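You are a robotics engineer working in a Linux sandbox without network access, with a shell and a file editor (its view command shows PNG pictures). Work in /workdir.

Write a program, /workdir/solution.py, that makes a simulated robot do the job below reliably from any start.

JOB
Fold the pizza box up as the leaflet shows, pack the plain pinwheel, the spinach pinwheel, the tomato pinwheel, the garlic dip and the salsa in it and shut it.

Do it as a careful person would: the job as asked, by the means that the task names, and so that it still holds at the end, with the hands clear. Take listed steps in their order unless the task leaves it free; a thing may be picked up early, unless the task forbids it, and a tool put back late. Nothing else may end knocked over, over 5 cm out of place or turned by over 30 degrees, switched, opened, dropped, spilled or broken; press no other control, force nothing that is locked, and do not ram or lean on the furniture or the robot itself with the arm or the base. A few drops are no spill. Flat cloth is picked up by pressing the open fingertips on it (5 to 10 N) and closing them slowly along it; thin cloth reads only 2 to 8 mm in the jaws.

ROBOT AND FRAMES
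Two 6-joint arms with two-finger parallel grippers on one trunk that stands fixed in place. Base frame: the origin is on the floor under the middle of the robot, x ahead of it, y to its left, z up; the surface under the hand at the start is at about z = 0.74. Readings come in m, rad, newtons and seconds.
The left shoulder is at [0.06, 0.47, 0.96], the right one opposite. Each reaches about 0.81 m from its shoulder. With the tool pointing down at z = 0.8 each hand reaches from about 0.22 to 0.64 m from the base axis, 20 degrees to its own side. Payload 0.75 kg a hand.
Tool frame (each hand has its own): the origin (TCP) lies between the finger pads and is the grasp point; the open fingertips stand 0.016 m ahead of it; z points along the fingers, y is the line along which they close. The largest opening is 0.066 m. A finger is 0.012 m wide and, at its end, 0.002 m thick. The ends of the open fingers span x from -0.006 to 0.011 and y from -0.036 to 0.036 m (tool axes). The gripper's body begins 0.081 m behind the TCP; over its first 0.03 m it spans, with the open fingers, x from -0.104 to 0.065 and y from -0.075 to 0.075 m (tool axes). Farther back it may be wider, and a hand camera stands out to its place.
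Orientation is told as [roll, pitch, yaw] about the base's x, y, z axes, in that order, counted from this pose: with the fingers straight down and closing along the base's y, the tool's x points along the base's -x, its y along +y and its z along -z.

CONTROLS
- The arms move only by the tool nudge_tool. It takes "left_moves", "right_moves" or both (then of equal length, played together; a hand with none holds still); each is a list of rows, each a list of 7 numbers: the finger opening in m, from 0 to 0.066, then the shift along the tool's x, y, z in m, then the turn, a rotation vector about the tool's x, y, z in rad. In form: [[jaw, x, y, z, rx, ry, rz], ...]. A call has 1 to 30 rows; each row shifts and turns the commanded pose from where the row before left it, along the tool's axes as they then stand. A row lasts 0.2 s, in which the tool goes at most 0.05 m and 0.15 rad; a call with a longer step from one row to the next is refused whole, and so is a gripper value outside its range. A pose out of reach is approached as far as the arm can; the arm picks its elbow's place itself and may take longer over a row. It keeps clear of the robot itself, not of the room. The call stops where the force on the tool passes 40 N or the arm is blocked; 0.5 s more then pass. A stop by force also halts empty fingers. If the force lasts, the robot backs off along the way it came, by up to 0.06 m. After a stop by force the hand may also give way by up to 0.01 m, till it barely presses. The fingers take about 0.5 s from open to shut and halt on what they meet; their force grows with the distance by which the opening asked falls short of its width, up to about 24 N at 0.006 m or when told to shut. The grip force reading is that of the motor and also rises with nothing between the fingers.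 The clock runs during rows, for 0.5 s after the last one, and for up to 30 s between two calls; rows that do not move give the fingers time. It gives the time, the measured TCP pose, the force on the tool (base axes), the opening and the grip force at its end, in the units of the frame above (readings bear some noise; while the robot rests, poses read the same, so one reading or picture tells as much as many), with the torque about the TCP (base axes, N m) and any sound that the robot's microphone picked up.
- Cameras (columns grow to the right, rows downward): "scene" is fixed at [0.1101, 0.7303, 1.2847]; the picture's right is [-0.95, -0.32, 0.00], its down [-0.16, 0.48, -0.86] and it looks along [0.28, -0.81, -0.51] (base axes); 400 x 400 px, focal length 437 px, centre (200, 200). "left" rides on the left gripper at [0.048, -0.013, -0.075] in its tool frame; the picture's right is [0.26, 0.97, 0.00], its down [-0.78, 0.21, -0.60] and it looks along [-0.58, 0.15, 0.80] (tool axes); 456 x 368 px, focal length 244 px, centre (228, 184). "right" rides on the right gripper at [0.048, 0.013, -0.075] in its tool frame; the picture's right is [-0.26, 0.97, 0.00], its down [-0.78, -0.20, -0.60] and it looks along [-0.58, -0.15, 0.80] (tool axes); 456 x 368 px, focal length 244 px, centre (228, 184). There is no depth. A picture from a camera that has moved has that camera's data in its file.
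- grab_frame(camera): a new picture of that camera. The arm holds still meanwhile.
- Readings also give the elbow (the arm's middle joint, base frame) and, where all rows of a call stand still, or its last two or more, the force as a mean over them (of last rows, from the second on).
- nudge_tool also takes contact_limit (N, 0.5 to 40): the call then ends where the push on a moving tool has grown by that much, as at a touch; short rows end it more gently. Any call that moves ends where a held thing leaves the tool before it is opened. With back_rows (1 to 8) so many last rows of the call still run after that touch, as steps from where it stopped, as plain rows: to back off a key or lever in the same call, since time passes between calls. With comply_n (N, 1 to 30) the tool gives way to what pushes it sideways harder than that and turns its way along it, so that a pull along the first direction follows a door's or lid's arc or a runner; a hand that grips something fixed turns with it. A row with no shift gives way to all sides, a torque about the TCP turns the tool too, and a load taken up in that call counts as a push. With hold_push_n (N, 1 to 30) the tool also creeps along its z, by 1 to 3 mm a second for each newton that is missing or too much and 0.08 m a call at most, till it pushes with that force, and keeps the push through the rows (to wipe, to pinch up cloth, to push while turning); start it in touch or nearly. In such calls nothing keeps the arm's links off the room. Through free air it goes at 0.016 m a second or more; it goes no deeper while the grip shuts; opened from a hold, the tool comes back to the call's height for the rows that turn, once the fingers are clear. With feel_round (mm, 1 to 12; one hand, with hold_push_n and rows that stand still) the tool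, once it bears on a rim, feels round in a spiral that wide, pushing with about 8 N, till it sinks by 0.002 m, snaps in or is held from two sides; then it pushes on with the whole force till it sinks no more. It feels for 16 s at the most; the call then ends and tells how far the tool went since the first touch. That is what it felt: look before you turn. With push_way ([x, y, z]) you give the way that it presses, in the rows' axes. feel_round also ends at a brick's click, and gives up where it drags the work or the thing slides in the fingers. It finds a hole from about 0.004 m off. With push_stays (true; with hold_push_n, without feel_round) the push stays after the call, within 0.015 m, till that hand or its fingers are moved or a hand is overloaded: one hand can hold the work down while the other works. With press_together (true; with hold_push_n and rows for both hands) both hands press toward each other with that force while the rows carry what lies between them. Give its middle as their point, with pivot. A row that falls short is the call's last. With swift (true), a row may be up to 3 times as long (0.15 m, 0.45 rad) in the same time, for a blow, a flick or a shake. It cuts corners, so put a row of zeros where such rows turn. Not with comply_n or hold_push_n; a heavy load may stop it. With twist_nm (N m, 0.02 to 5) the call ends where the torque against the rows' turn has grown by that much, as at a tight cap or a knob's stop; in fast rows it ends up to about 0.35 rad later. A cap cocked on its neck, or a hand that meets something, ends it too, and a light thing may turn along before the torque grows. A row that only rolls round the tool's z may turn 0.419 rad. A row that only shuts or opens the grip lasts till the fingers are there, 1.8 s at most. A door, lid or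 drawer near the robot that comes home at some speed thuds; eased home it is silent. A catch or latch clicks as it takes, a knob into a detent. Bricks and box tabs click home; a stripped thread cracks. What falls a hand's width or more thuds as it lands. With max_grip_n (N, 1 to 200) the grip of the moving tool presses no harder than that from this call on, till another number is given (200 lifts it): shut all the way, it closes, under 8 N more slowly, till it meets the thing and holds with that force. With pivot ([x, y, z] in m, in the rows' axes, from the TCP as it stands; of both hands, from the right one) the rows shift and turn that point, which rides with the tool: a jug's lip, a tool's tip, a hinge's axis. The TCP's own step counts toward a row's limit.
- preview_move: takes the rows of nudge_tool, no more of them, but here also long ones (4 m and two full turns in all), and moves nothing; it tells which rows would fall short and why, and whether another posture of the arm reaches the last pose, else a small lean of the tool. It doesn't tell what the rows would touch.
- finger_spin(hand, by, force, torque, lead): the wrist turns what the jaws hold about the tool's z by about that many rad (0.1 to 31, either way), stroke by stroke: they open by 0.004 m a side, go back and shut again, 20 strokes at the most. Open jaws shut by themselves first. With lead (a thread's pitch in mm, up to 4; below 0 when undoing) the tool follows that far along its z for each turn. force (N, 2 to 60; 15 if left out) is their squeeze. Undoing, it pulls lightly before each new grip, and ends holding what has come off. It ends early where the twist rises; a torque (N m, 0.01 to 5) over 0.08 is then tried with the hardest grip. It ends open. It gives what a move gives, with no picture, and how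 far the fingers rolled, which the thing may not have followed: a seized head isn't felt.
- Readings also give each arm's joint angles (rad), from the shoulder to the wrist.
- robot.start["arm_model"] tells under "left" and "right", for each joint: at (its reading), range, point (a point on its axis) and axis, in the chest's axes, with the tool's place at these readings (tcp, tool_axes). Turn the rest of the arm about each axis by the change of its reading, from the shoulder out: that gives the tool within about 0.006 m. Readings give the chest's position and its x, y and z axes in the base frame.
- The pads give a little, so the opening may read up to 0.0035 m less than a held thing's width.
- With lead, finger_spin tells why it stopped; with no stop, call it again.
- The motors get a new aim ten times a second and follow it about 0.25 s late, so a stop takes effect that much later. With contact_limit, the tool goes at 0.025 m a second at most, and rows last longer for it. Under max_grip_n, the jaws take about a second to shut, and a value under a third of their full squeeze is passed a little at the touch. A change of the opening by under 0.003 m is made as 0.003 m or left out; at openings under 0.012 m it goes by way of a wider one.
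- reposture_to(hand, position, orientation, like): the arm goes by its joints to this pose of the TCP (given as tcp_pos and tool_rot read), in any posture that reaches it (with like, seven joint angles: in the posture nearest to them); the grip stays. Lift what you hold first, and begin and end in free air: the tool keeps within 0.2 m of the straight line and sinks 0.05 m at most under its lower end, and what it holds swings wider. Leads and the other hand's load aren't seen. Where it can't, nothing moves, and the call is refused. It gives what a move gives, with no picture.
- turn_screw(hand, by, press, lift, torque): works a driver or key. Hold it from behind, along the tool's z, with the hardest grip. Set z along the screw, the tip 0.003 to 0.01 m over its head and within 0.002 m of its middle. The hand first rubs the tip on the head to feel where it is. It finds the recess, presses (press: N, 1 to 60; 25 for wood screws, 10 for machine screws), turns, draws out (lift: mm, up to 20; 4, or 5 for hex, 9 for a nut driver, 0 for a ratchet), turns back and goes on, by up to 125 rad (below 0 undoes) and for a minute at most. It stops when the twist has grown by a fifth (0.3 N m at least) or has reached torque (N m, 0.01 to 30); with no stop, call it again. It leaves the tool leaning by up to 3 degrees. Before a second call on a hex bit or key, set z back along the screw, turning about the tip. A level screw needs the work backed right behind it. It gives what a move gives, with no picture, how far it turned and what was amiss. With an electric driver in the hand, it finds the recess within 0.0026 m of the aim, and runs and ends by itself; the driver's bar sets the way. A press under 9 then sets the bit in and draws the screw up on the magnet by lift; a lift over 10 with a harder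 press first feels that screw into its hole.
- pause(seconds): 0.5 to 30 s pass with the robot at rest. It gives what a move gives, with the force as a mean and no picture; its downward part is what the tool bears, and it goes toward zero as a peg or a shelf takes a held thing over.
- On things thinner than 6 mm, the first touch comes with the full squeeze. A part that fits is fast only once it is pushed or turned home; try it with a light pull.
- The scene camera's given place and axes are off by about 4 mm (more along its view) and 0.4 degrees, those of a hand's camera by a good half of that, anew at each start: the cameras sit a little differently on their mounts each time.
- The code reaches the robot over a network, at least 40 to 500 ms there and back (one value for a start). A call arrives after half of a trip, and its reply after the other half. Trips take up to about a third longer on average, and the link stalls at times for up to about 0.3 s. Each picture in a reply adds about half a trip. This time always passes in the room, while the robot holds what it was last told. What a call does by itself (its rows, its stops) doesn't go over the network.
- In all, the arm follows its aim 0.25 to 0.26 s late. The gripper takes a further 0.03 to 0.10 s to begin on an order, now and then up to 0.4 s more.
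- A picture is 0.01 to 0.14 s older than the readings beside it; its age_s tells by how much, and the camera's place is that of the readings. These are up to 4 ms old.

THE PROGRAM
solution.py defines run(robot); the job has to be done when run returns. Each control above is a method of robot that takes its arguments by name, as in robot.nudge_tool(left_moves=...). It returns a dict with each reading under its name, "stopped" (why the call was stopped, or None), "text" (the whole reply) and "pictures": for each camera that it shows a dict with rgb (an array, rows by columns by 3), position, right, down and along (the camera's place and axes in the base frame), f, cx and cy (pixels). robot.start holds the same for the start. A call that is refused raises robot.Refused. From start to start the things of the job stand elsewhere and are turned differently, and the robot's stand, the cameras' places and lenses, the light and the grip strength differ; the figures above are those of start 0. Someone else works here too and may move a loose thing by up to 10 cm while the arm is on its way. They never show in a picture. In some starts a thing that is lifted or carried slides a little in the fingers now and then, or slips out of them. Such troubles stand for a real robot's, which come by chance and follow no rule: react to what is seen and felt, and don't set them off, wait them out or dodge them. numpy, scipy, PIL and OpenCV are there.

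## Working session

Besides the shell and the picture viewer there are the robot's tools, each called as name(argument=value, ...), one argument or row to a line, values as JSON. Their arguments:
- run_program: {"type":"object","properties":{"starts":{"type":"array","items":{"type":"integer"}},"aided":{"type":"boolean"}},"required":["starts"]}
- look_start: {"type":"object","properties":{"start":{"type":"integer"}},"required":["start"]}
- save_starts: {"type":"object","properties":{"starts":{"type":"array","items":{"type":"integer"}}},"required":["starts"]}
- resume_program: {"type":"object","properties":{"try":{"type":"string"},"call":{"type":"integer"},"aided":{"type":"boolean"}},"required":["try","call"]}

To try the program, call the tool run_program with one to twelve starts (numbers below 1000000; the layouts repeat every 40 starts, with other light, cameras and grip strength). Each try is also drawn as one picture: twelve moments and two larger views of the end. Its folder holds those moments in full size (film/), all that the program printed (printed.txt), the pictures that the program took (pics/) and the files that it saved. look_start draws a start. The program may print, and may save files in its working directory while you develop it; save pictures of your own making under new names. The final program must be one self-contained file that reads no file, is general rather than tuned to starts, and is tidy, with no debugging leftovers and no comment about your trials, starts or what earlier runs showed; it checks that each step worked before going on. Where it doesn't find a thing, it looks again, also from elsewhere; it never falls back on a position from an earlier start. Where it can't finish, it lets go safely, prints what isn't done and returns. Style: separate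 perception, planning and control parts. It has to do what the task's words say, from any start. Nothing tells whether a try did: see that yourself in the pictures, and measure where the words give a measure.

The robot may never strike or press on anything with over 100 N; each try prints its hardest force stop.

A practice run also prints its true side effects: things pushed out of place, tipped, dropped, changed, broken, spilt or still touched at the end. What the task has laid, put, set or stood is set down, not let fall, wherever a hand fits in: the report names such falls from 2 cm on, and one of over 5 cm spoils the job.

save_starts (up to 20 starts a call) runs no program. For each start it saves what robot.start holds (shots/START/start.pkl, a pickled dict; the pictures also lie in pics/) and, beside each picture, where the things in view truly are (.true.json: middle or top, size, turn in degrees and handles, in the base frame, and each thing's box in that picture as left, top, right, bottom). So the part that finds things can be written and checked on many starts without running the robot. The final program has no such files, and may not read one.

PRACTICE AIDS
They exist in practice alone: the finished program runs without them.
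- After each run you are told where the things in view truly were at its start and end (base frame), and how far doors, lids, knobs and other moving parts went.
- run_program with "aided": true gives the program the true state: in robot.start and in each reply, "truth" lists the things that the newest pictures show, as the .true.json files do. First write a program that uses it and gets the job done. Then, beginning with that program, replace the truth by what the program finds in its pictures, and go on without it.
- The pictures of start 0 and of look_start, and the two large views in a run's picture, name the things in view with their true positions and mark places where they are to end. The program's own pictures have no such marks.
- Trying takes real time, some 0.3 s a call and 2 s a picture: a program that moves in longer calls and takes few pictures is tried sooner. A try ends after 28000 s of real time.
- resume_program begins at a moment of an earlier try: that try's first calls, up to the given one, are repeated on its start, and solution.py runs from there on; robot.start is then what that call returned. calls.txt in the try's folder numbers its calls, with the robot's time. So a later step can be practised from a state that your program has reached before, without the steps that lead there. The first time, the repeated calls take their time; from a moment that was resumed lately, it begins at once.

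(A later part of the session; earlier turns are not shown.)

resume_program(
  try="069_start81",
  call=629,
  aided=true,
)

```text
start 81: the program ran to its end; ended at 1715 s after 72 calls; force stops 0; side effects: none; picture: runs/073_start81/film.png
truly, at the start (base frame, m): pizza box middle [0.378, -0.132, 0.741], turned 179.0 degrees; plain pinwheel middle [0.498, 0.265, 0.754], turned -84.0 degrees; pizza box inside top [0.378, -0.134, 0.743], turned 179.0 degrees; spinach pinwheel middle [0.413, 0.257, 0.754], turned -14.0 degrees; tomato pinwheel middle [0.328, 0.249, 0.754], turned 56.0 degrees; garlic dip middle [0.466, 0.18, 0.754], turned 96.0 degrees; salsa middle [0.376, 0.171, 0.754], turned 96.0 degrees; pizza box front wall middle [0.381, -0.006, 0.741], turned to -0.0 degrees (shut 90.0, open 0.0); pizza box wall top middle [0.381, 0.022, 0.741], turned to -0.0 degrees (shut 90.0, open 0.0); pizza box right front ear middle [0.26, -0.002, 0.741], turned to -0.0 degrees (shut 90.0, open 0.0); pizza box inner wall middle [0.382, 0.049, 0.741], turned to 0.0 degrees (shut 90.0, open 0.0); pizza box right side middle [0.257, -0.129, 0.741], turned to 0.0 degrees (shut 90.0, open 0.0); pizza box left front ear middle [0.502, -0.007, 0.741], turned to -0.0 degrees (shut 90.0, open 0.0); small orange t-shirt middle [0.422, 0.468, 0.772], its own corners (two of the hem, then the upper outer ends) [[0.501, 0.473, 0.741], [0.429, 0.465, 0.741], [0.373, 0.567, 0.741], [0.477, 0.391, 0.741]], the middle of its top edge [0.338, 0.491, 0.745], 20% lying open; pizza box left side middle [0.499, -0.135, 0.741], turned to 0.0 degrees (shut 90.0, open 0.0); black serving tray middle [0.417, 0.216, 0.746], turned 96.0 degrees
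truly, at the end (base frame, m): pizza box middle [0.389, -0.106, 0.741], turned 177.0 degrees; plain pinwheel middle [0.427, -0.14, 0.753], turned 163.0 degrees; pizza box inside top [0.389, -0.108, 0.743], turned 177.0 degrees; spinach pinwheel middle [0.346, -0.14, 0.753], turned -152.0 degrees; tomato pinwheel middle [0.379, -0.102, 0.752], turned 78.0 degrees; garlic dip middle [0.427, -0.063, 0.753], turned -15.0 degrees; pizza box wall top middle [0.393, -0.008, 0.79], turned to 93.2 degrees (shut 90.0, open 0.0); pizza box inner wall middle [0.393, -0.011, 0.766], turned to 86.0 degrees (shut 90.0, open 0.0); pizza box front wall middle [0.394, -0.004, 0.766], turned to 89.4 degrees (shut 90.0, open 0.0); pizza box right side middle [0.292, -0.101, 0.766], turned to 89.5 degrees (shut 90.0, open 0.0); pizza box left side middle [0.485, -0.11, 0.766], turned to 89.6 degrees (shut 90.0, open 0.0); pizza box lid flap middle [0.375, -0.402, 0.891], turned to 82.4 degrees (shut 90.0, open 0.0); pizza box right back ear middle [0.315, -0.203, 0.766], turned to 84.7 degrees (shut 90.0, open 0.0); pizza box left back ear middle [0.453, -0.209, 0.766], turned to 85.8 degrees (shut 90.0, open 0.0); pizza box back wall middle [0.383, -0.228, 0.755], turned to 33.9 degrees (shut 90.0, open 0.0); pizza box right lid wing middle [0.285, -0.317, 0.839], turned to 85.5 degrees (shut 90.0, open 0.0)
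truly, parts that move: pizza box front wall turns from 90 (shut) to 0 (open) degrees: -0 at the start, -0 to 89.4 on the way, 89.4 at the end; pizza box wall top turns from 90 (shut) to 0 (open) degrees: -0 at the start, -0 to 93.2 on the way, 93.2 at the end; pizza box right front ear turns from 90 (shut) to 0 (open) degrees: -0 at the start, -0 to -0 on the way, -0 at the end; pizza box inner wall turns from 90 (shut) to 0 (open) degrees: 0 at the start, 0 to 86 on the way, 86 at the end; pizza box right side turns from 90 (shut) to 0 (open) degrees: 0 at the start, 0 to 89.5 on the way, 89.5 at the end; pizza box left front ear turns from 90 (shut) to 0 (open) degrees: -0 at the start, -0 to -0 on the way, -0 at the end; pizza box left side turns from 90 (shut) to 0 (open) degrees: 0 at the start, 0 to 89.7 on the way, 89.6 at the end; pizza box lid flap turns from 90 (shut) to 0 (open) degrees: 82.4 at the start, 82.4 to 82.4 on the way, 82.4 at the end
```

```bash
cd /workdir && cat runs/073_start81/out.txt | cut -c1-200
```

```text
631 == handling[(near wing, 18, 0, 1, 18, 84), <function run.<locals>.course at 0x7fa120203c40>] hold_down[left, (-5, 4, 21.3), 32, 100, 20] spare -2 t=1580 [376 -109 1.1d] FW=89 WT=93 IW=86 BW=39 L=8
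pinched 84.9 2.0 23.1
cmd 143.2 141.1 2.0 37.3 7.8 [ 1.3 -3.3 -2.5] [-8.3, -3.2, 0.9]
cmd 148.13333333333333 140.1 3.7 42.6 -3.0 [-0.2 -5.1 -3.4] [-11.1, -5.2, 0.2]
cmd 153.06666666666666 139.8 5.1000000000000005 45.6 -10.7 [-1.5 -2.7 -3.7] [-14.8, -5.3, 3.0]
cmd 158.0 139.1 5.8 36.6 -3.5 [-1.4 -2.  -3.4] [-14.6, -5.1, 3.0]
top 139.1 5.8 22.6 BW 36.6 -3.5
top 138.4 5.8
back 94.6 2.0
 open 6 92.7
 open 10 91.1
 open 14 87.4
 open 18 85.6
 open 22 85.6
 open 28 85.6
free nan 85.6
661 == handling[(far wing, 20, -30, 1, 0, 84), <function run.<locals>.course at 0x7fa10a4dbec0>] hold_down[left, (-5, 4, 21.3), 38, 115, 20] spare -2 t=1642 [389 -105 -3.5d] FW=89 WT=93 IW=86 BW=38 FL
pinched 85.4 2.0 23.4
cmd 137.42857142857144 133.3 2.7 37.6 -2.1 [-3.2 -2.4 -4.6] [1.6, 6.2, -0.7]
cmd 142.28571428571428 138.4 2.7 37.7 -2.0 [-3.3 -2.2 -4.9] [2.7, 6.8, -0.2]
cmd 147.14285714285714 143.3 2.7 37.9 -1.4 [-2.9 -1.  -4.4] [-1.4, 3.2, 3.1]
cmd 152.0 139.4 3.7 28.0 8.7 [-2.1 -3.1 -5.9] [4.5, 6.5, 4.5]
top 139.4 3.7 22.8 BW 28.0 8.7
top 138.8 3.7
back 98.6 2.0
 open 6 85.0
 open 10 85.0
 open 14 85.0
 open 18 85.0
 open 22 85.0
 open 28 85.0
free 85.0 nan
est 82.50933211550709 82.65678246303527
empty 0.0 17.9
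empty 0.0
empty 0.0 17.8
empty 0.0
empty 0.0 18.2
empty 0.0
```

```bash
cd /workdir && wc -l src/*.py
```

```text
   244 src/a_model.py
   624 src/b_see.py
   299 src/c_plan.py
   269 src/c_plan2.py
   145 src/c_plan3.py
   193 src/d_arm.py
   178 src/e_work.py
   444 src/f_job.py
  2396 total
```

```bash
cd /workdir && cat src/f_job.py
```

```text
# ======================================================================================
# THE JOB
# ======================================================================================

GENTLE_GRIP = 4                  # newtons, well under what dents food
PACKING_PLACE = 0.375, -0.1, 0   # where both hands reach the box best once its walls stand
SPRUNG_OPEN = {"front wall": 53, "wall top": 50, "inner wall": 45}
STANDING = 76                    # degrees from which a wing or the flap finds its way into the box


class Hands(Workplace):
    """Carries out actions on the box."""

    holding = None

    def approach(self, option, hand):
        """Brings a hand to the start of its moves, and returns them as planned after a last look from there."""
        arm = self.arms[hand]
        for attempt in range(3):
            plan = option(self.box)
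            misses = self.tracker.misses(hand, plan.contact, plan.panel)
            if self.tracker.doubt(misses) > 2.5:
                self.study(arm, [plan.contact], misses, 1.5, tries=2)
                plan = option(self.box)
            self.go(arm, plan.start.pose, plan.start.jaw)
            if self.box_is_elsewhere(arm):
                raise Trouble("the box is not where it was")
            fresh = option(self.box)
            sure = self.tracker.doubt(misses) < 2.5 + attempt
            if sure and np.linalg.norm((fresh.contact - plan.contact)[:3, 3]) < 0.012:
                return fresh
        raise Trouble("the box does not keep its place")

    @contextmanager
    def doing(self, action, slip, creases, or_else=()):
        """Gets the hands ready for an action, and afterwards frees them and takes over its expected result."""
        spare, option, hold = self.room.choose(action, self.box)
        if spare < TOO_TIGHT:
            raise Trouble("there is no room for the hands")
        arm = self.arms[option(self.box).hand]
        other = self.arms[OTHER[arm.hand]]
        self.park(arm if hold else other)
        try:
            if hold:
                self.holding = self.approach(hold, other.hand)
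                self.lead(other, self.holding["near"])
                other.relent()
            plan = self.approach(option, arm.hand)
            try:
                yield arm, plan
                self.lead(arm, plan["leave"], max_grip_n=200)
            except Trouble:
                slip = max(slip, 15)
                self.back_off(arm)
                raise
            finally:
                unchanged = {name: angle for name, angle in self.box.angles.items() if abs(plan.result.angles[name] - angle) > 22}
                self.tracker.expect(plan.result, slip, creases, or_else or unchanged)
        finally:
            self.end_hold()

    def end_hold(self):
        holding, self.holding = self.holding, None
        if holding:
            self.arms[holding.hand].follow(holding["leave"])

    @staticmethod
    def lead(arm, way, **options):
        if not arm.follow(way, **options):
            raise Trouble(f"the {arm.hand} hand was stopped")

    def back_off(self, arm):
        arm.move(jaw=max(arm.width + 14, 24), max_grip_n=200)
        arm.move(arm.aim @ shift(z=-50))

    def pinch(self, arm, plan):
        self.lead(arm, plan["near"])
        arm.grip()
        if arm.width < 0.9:
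            raise Trouble("the fingers missed the card")

    def lift(self, name):
        with self.doing(lifting(name), 6, {name: 9}) as (arm, plan):
            self.lead(arm, plan["near"])
            arm.settle(1.2 if self.box.angles[name] < 5 else 3)
            self.lead(arm, plan["press"])
            self.lead(arm, plan["shut"], max_grip_n=5 if "ear" in name else 8)
            self.lead(arm, plan["work"])

    def squeeze(self, name):
        with self.doing(squeezing(name), 8, {name: 10, name.replace("side", "back ear"): 6}) as (arm, plan):
            self.lead(arm, plan["near"])
            self.lead(arm, plan["shut"], max_grip_n=200)
            arm.grip()
            self.lead(arm, plan["work"])

    def handle(self, action, creases, seconds=0.0, slip=9, or_else=()):
        with self.doing(action, slip, creases, or_else) as (arm, plan):
            self.pinch(arm, plan)
            self.lead(arm, plan["work"])
            if seconds:
                arm.wait(seconds)
            self.lead(arm, plan["back"])

    def tip_forward(self):
        with self.doing(tipping_forward(), 8, {"front wall": 8, "wall top": 2, "inner wall": 2}) as (arm, plan):
            self.pinch(arm, plan)
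            self.lead(arm, plan["work"])
            arm.wait(10)
            half = len(plan["back"]) // 2
            self.lead(arm, plan["back"][:half])
            self.end_hold()
            self.lead(arm, plan["back"][half:])

    def roll(self):
        with self.doing(rolling_over(), 4, {"front wall": 1.5}, SPRUNG_OPEN) as (arm, plan):
            self.lead(arm, plan["near"])
            arm.insist(plan["work"], 6)
            if arm.insist(plan["press"], 14)[2] < -6:
                raise Trouble("the ears do not give way")
            arm.insist(plan["curl"], 5)
            for step in plan["sink"] + plan["shut"]:
                self.lead(arm, [step])
            self._latch(arm, plan)

    def seat_tabs(self):
        with self.doing(seating_tabs(), 4, {"front wall": 1.5}, SPRUNG_OPEN) as (arm, plan):
            self.lead(arm, plan["near"])
            self._latch(arm, plan)

    def _latch(self, arm, plan):
        """A hard squeeze brings the tabs over their slots, and a light one draws them down till they click."""
        for newtons in (5, 9, 12):
            arm.grip()
            if arm.width < 11:
                break
            arm.move(push=down(newtons))
        else:
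            raise Trouble("the inner wall does not go home")
        for force in (8, 11, 11):
            if self.clicks:
                break
            self.lead(arm, plan["regrip"], max_grip_n=200)
            arm.grip()
            arm.grip(force)
            for step in plan["draw"]:
                if not self.clicks and arm.pose[2, 3] > TABLE + 6 * MM:
                    self.lead(arm, [step])
            arm.move(arm.pose)

    def press(self, action, seconds, creases=()):
        """Presses on the box, and tells how many millimetres above their aim the fingertips have stayed."""
        with self.doing(action, 2, creases) as (arm, plan):
            self.lead(arm, plan["near"])
            arm.wait(seconds)
            return (arm.pose - plan.contact)[2, 3] / MM

    def push_lid(self):
        with self.doing(pushing_lid(), 5, {"back wall": 7, "lid": 6}) as (arm, plan):
            self.lead(arm, plan["near"] + plan["work"])
            arm.wait(10)
            self.lead(arm, plan["back"])

    def push_lid_shut(self):
        """The lid is pushed over till it hovers above the front wall, the flap is tucked in, and the lid is pressed home."""
        with self.doing(pushing_lid(shut=True), 5, {"back wall": 3, "lid": 3, "flap": 3}, {"back wall": 80, "lid": 65}) as (arm, plan):
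            self.lead(arm, plan["near"] + plan["work"])
            self.lead(self.left, self.holding["work"], pace=0.4)
            self.lead(arm, plan["enter"])
            self.lead(self.left, self.holding["ease"])
            self.lead(arm, plan["sink"])
            self.end_hold()
            self.lead(arm, plan["home"])
            arm.wait(5)

    def ferry(self, name):
        """Takes one of the goods to a free spot in the box and sets it down there."""
        arm = self.left
        taking, put = self._come_to(name)
        self.lead(arm, taking["near"][:-1])
        arm.settle(2)
        try:
            self.lead(arm, taking["near"][-1:], pace=0.5)
            arm.grip(GENTLE_GRIP)
            self._feel_for(name)
            self.lead(arm, taking["leave"], pace=0.6)
            self._feel_for(name)
            self.go(arm, put(self.box).start.pose)
            self._feel_for(name)
            if self.box_is_elsewhere(arm):
                raise Trouble("the box is not where it was")
            putting = put(self.box)
            self.lead(arm, putting["near"], pace=0.5)
            self._feel_for(name)
        except Trouble:
            self._put_back(taking)
            raise
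        self.goods[name] = apply(putting.contact, HELD * MM) * [1, 1, 0] + Z * (TABLE + CARD * MM)
        self._let_go(putting["leave"])

    def _come_to(self, name):
        """Brings the open hand up to one of the goods and sees that it is still there: (plan to take it, way to put it)."""
        for _ in range(5):
            foot, others = self.goods[name], [place for other, place in self.goods.items() if other != name]
            take, put = ferrying(self.room, foot, others, self.tray, self.box)
            self.go(self.left, take(foot, self.box).start.pose)
            if name not in self.spot(foot, 0.13):
                self.seek(name, foot)
            elif np.linalg.norm(self.goods[name] - foot) < 0.012:
                return take(self.goods[name], self.box), put
        raise Trouble(f"the {name} does not keep its place")

    def _feel_for(self, name):
        self.left.loaded = 2 * RADIUS - 8 < self.left.width < 2 * RADIUS + 4
        if not self.left.loaded:
            raise Trouble(f"the {name} is not in the fingers")

    def _put_back(self, taking):
        arm = self.left
        if arm.loaded:
            with suppress(Trouble):
                self.go(arm, taking["leave"][0].pose)
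            arm.move(shift(z=(taking.contact - arm.aim)[2, 3] / MM) @ arm.aim, pace=0.5)
        self._let_go([Step(arm.aim, 58), Step(shift(z=50) @ arm.aim)])

    def _let_go(self, way):
        self.left.loaded = False
        self.lead(self.left, way[:1] * 3)
        self.lead(self.left, way[1:], max_grip_n=200)

    def shove(self, action):
        with self.doing(action, 15, {}) as (arm, plan):
            self.lead(arm, plan["near"])
            self.lead(arm, plan["work"], pace=0.7)

    def make_room(self, needs, liked):
        """Moves the box if the hands lack room for the coming actions, given as (action, crease angles)
        with the next one first; True if it did."""
        spares = [self.room.choose(action, self.box.bent(angles))[0] for action, angles in needs]
        if min(spares) > ENOUGH and self.room.room_for(self.box) > 0:
            return False
        spares.append(ENOUGH if self.room.room_for(self.box) > 0 else 0)
        for moving, move in ((carrying, partial(self.handle, creases={})), (dragging, self.shove)):
            if moving(self.box, self.box.floor).options:
                spare, place = self.room.place_for(needs, liked, self.box, partial(moving, self.box))
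                if place is not None and min(spares) > 0 and apart(place, self.box.floor) < 0.012:
                    return False
                if spare > max(min(spares) + 3, TOO_TIGHT) or spare > TOO_TIGHT > spares[0]:
                    move(moving(self.box, place))
                    return True
            if spares[0] > 0:
                break
        return len(needs) > 1 and spares[0] <= 0 and self.make_room(needs[:1], liked)


class Job(Hands):
    """The leaflet's steps. Each looks at what the box is like and does the next thing, till its goal is seen to be met."""

    tried, in_order, lid_pressed = frozenset(), False, False

    def achieve(self, step, creases, tries, goal):
        for attempt in range(tries):
            try:
                if attempt and creases:
                    self.check(self.right, creases)
                if step():
                    return
            except Trouble as trouble:
                print(f"{goal}: {trouble}; trying again")
        raise Trouble(f"could not {goal}")

    def raise_sides(self):
        def ease(side):
            ear = side + " back ear"
            return min(self.room.choose(lifting(ear), self.box)[0], self.room.choose(tilting(side), self.box.bent({ear: 20}))[0], 5)

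        for side in sorted(SIDES, key=ease, reverse=True):
            self.achieve(partial(self._raise_side, side), [side + " side", side + " back ear"], 24, f"fold the {side} side up")

    def _raise_side(self, side):
        wall, ear = side + " side", side + " back ear"
        angle = self.box.angles[wall]
        if angle > 79:
            return True
        stages = [(lifting(ear), {}), (tilting(side), {ear: 20}), (lifting(wall), {wall: 20}),
                  (squeezing(wall), {wall: 32}), (overbending(wall), {wall: 62})]
        stage = 4 if angle > 48 else 3 if angle > 28 else 2 if angle > 12 else int(self.box.angles[ear] > 12)
        if self.make_room([(stages[stage][0], {})] + stages[stage + 1:], (0.37 - 0.02 * SIDES[side], -0.2, 0)):
            return False
        if stage in (0, 2):
            self.lift(wall if stage else ear)
        elif stage == 1:
            self.handle(tilting(side), {wall: 8, ear: 5}, 8)
        elif stage == 3:
            self.squeeze(wall)
        else:
            self.handle(overbending(wall), {wall: 5, ear: 14, side + " front ear": 5}, 12)

    def turn_ears_in(self, end):
        for side in SIDES:
            self.achieve(partial(self._turn_ear_in, side, end), [f"{side} {end} ear"], 8, f"turn the {side} {end} ear in")

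    def _turn_ear_in(self, side, end):
        ear = f"{side} {end} ear"
        if self.box.angles[ear] > 72:
            return True
        ears = [f"{side} {end} ear" for side in SIDES]
        liked = (0.36, -0.22, 0) if end == "front" else PACKING_PLACE
        if not self.make_room([(rolling(name), {}) for name in ears if self.box.angles[name] <= 72], liked):
            self.handle(rolling(ear), {ear: 6}, 10 if end == "front" else 4)

    def roll_front_wall(self):
        self.achieve(self._roll_front_wall, ["front wall", "inner wall"], 12, "roll the front wall over")

    def _roll_front_wall(self):
        angles = self.box.angles
        if self.clicks:
            self.tracker.lock({**ROLLED, **UPRIGHT})
            return True
        if angles["front wall"] > 84 and angles["wall top"] + angles["inner wall"] > 160:
            self.press(pressing_wall_top(), 1)
            return None if self.clicks else self.seat_tabs()
        flat = angles["front wall"] < 14
        needs = [(tipping_forward(), {}), (rolling_over(), {"front wall": 25})] if flat else [(rolling_over(), {})]
        if not self.make_room(needs, (0.38, -0.15, 0)):
            return self.tip_forward() if flat else self.roll()

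    def raise_lid_flaps(self):
        for name in ("far wing", "near wing", "flap"):
            self.achieve(partial(self._raise_lid_part, name), [name, "back wall", "lid"], 10, f"fold the {name} up")

    def _lid_needs(self, raised):
        angles, needs = self.box.angles, []
        for wing in (side + " wing" for side in SIDES):
            if angles[wing] < 45:
                needs += [(raising_wing(wing), raised), (overbending(wing), {**raised, wing: 60})]
            elif angles[wing] <= STANDING:
                needs += [(overbending(wing), raised)]
        wings_up = {**raised, "far wing": 84, "near wing": 84}
        return needs + [(raising_flap(), wings_up), (pushing_lid(), {**wings_up, "flap": 84})] + self._packing_needs()

    @staticmethod
    def _packing_needs():
        opened = {"back wall": 41, "lid": 10, "flap": 84, "far wing": 84, "near wing": 84}
        return [(setting_down(SPOTS[0]), opened), (setting_down(SPOTS[-1]), opened), (pushing_lid(shut=True), opened)]

    def _lifts_lid(self, least):
        """If the lid slopes by less than some degrees, tips the box back to bend the back wall; True if it had to."""
        if self.box.angles["back wall"] + self.box.angles["lid"] > least:
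            return False
        if not self.make_room([(tipping_back(), {})] + self._lid_needs({"back wall": 28, "lid": 0}), PACKING_PLACE):
            self.handle(tipping_back(), {"back wall": 10, "lid": 8}, 10)
        return True

    def _raise_lid_part(self, name):
        angle, untouched = self.box.angles[name], self.box.angles["far wing"] < 20
        if angle > STANDING:
            return True
        needs = self._lid_needs({})
        if not self._lifts_lid(21 if untouched else 12) and not self.make_room(needs, PACKING_PLACE):
            self.handle(needs[0][0], {name: 8, "back wall": 3, "lid": 3}, 1 if "wing" in name and angle < 45 else 10)

    def raise_back_wall(self):
        self.achieve(self._raise_back_wall, ["back wall", "lid"], 7, "fold the back wall up")
        with suppress(Trouble):
            self.press(pressing_wall_top(), 1)

    def _raise_back_wall(self):
        if self.box.angles["back wall"] > 35:
            return True
        cramped = self.room.choose(pushing_lid(), self.box)[0] < TOO_TIGHT
        if not self._lifts_lid(20 if cramped else 8) and not self.make_room([(pushing_lid(), {})], PACKING_PLACE):
            self.push_lid()

    def pack(self):
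        self.achieve(lambda: not self.make_room(self._packing_needs(), PACKING_PLACE), ["back wall"], 5, "make room for packing")
        self.park(self.right)
        self.achieve(self._pack_next, (), 20, "pack the five things")

    def _pack_next(self):
        if not self.in_order:
            with suppress(Trouble):
                self.find_tray(self.tray[:3, 3])
            self.spot(self.tray[:3, 3], 0.2)
        if not self.in_order and self.tried:
            self.find_box(self.left)
            self.look_at(self.left, self.box.floor[:3, 3], (0.22, 0.34))
            self.spot(self.box.floor[:3, 3], 0.2)
        waiting = [name for name in GOODS if not (name in self.tried and name in self.goods and self.in_box(self.goods[name]))]
        if not waiting:
            return True
        name, self.in_order = waiting[0], False
        if name in self.tried or name not in self.goods:
            self.seek(name, self.goods.get(name, self.tray[:3, 3]))
        self.tried |= {name}
        self.ferry(name)
        self.seek(name, self.box.floor[:3, 3])
        self.in_order = True

    def shut(self):
        self.achieve(self._shut, ["back wall", "lid"], 10, "shut the lid")

    def _shut(self):
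        slope, pressed, self.lid_pressed = self.box.angles["back wall"] + self.box.angles["lid"], self.lid_pressed, False
        if pressed and slope > 177:
            return True
        if slope > 168:
            self.lid_pressed = self.press(pressing_lid(), 10, {"back wall": 3, "lid": 4}) < 10
        elif not self.make_room([(pushing_lid(shut=True), {})], PACKING_PLACE):
            self.push_lid_shut()

    def clear_hands(self):
        for arm in (self.left, self.right):
            for _ in range(3):
                try:
                    self.park(arm)
                    break
                except Trouble:
                    with suppress(Trouble):
                        self.back_off(arm)
                        arm.move(shift(z=40) @ arm.aim)


def run(robot):
    job = Job(robot)
    stages = [("find the blank and the tray", job.survey),
              ("fold the sides up", job.raise_sides),
              ("turn the front ears in", partial(job.turn_ears_in, "front")),
              ("roll the front wall over", job.roll_front_wall),
              ("turn the back ears in", partial(job.turn_ears_in, "back")),
              ("fold the lid's wings and flap up", job.raise_lid_flaps),
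              ("fold the back wall up", job.raise_back_wall),
              ("pack the pinwheels and the dips", job.pack),
              ("shut the lid", job.shut)]
    try:
        while stages:
            stages[0][1]()
            print("Done:", stages.pop(0)[0])
    except Trouble as trouble:
        print(f"Stopped: {trouble}. Not done: {'; '.join(name for name, _ in stages)}.")
    finally:
        job.clear_hands()
```

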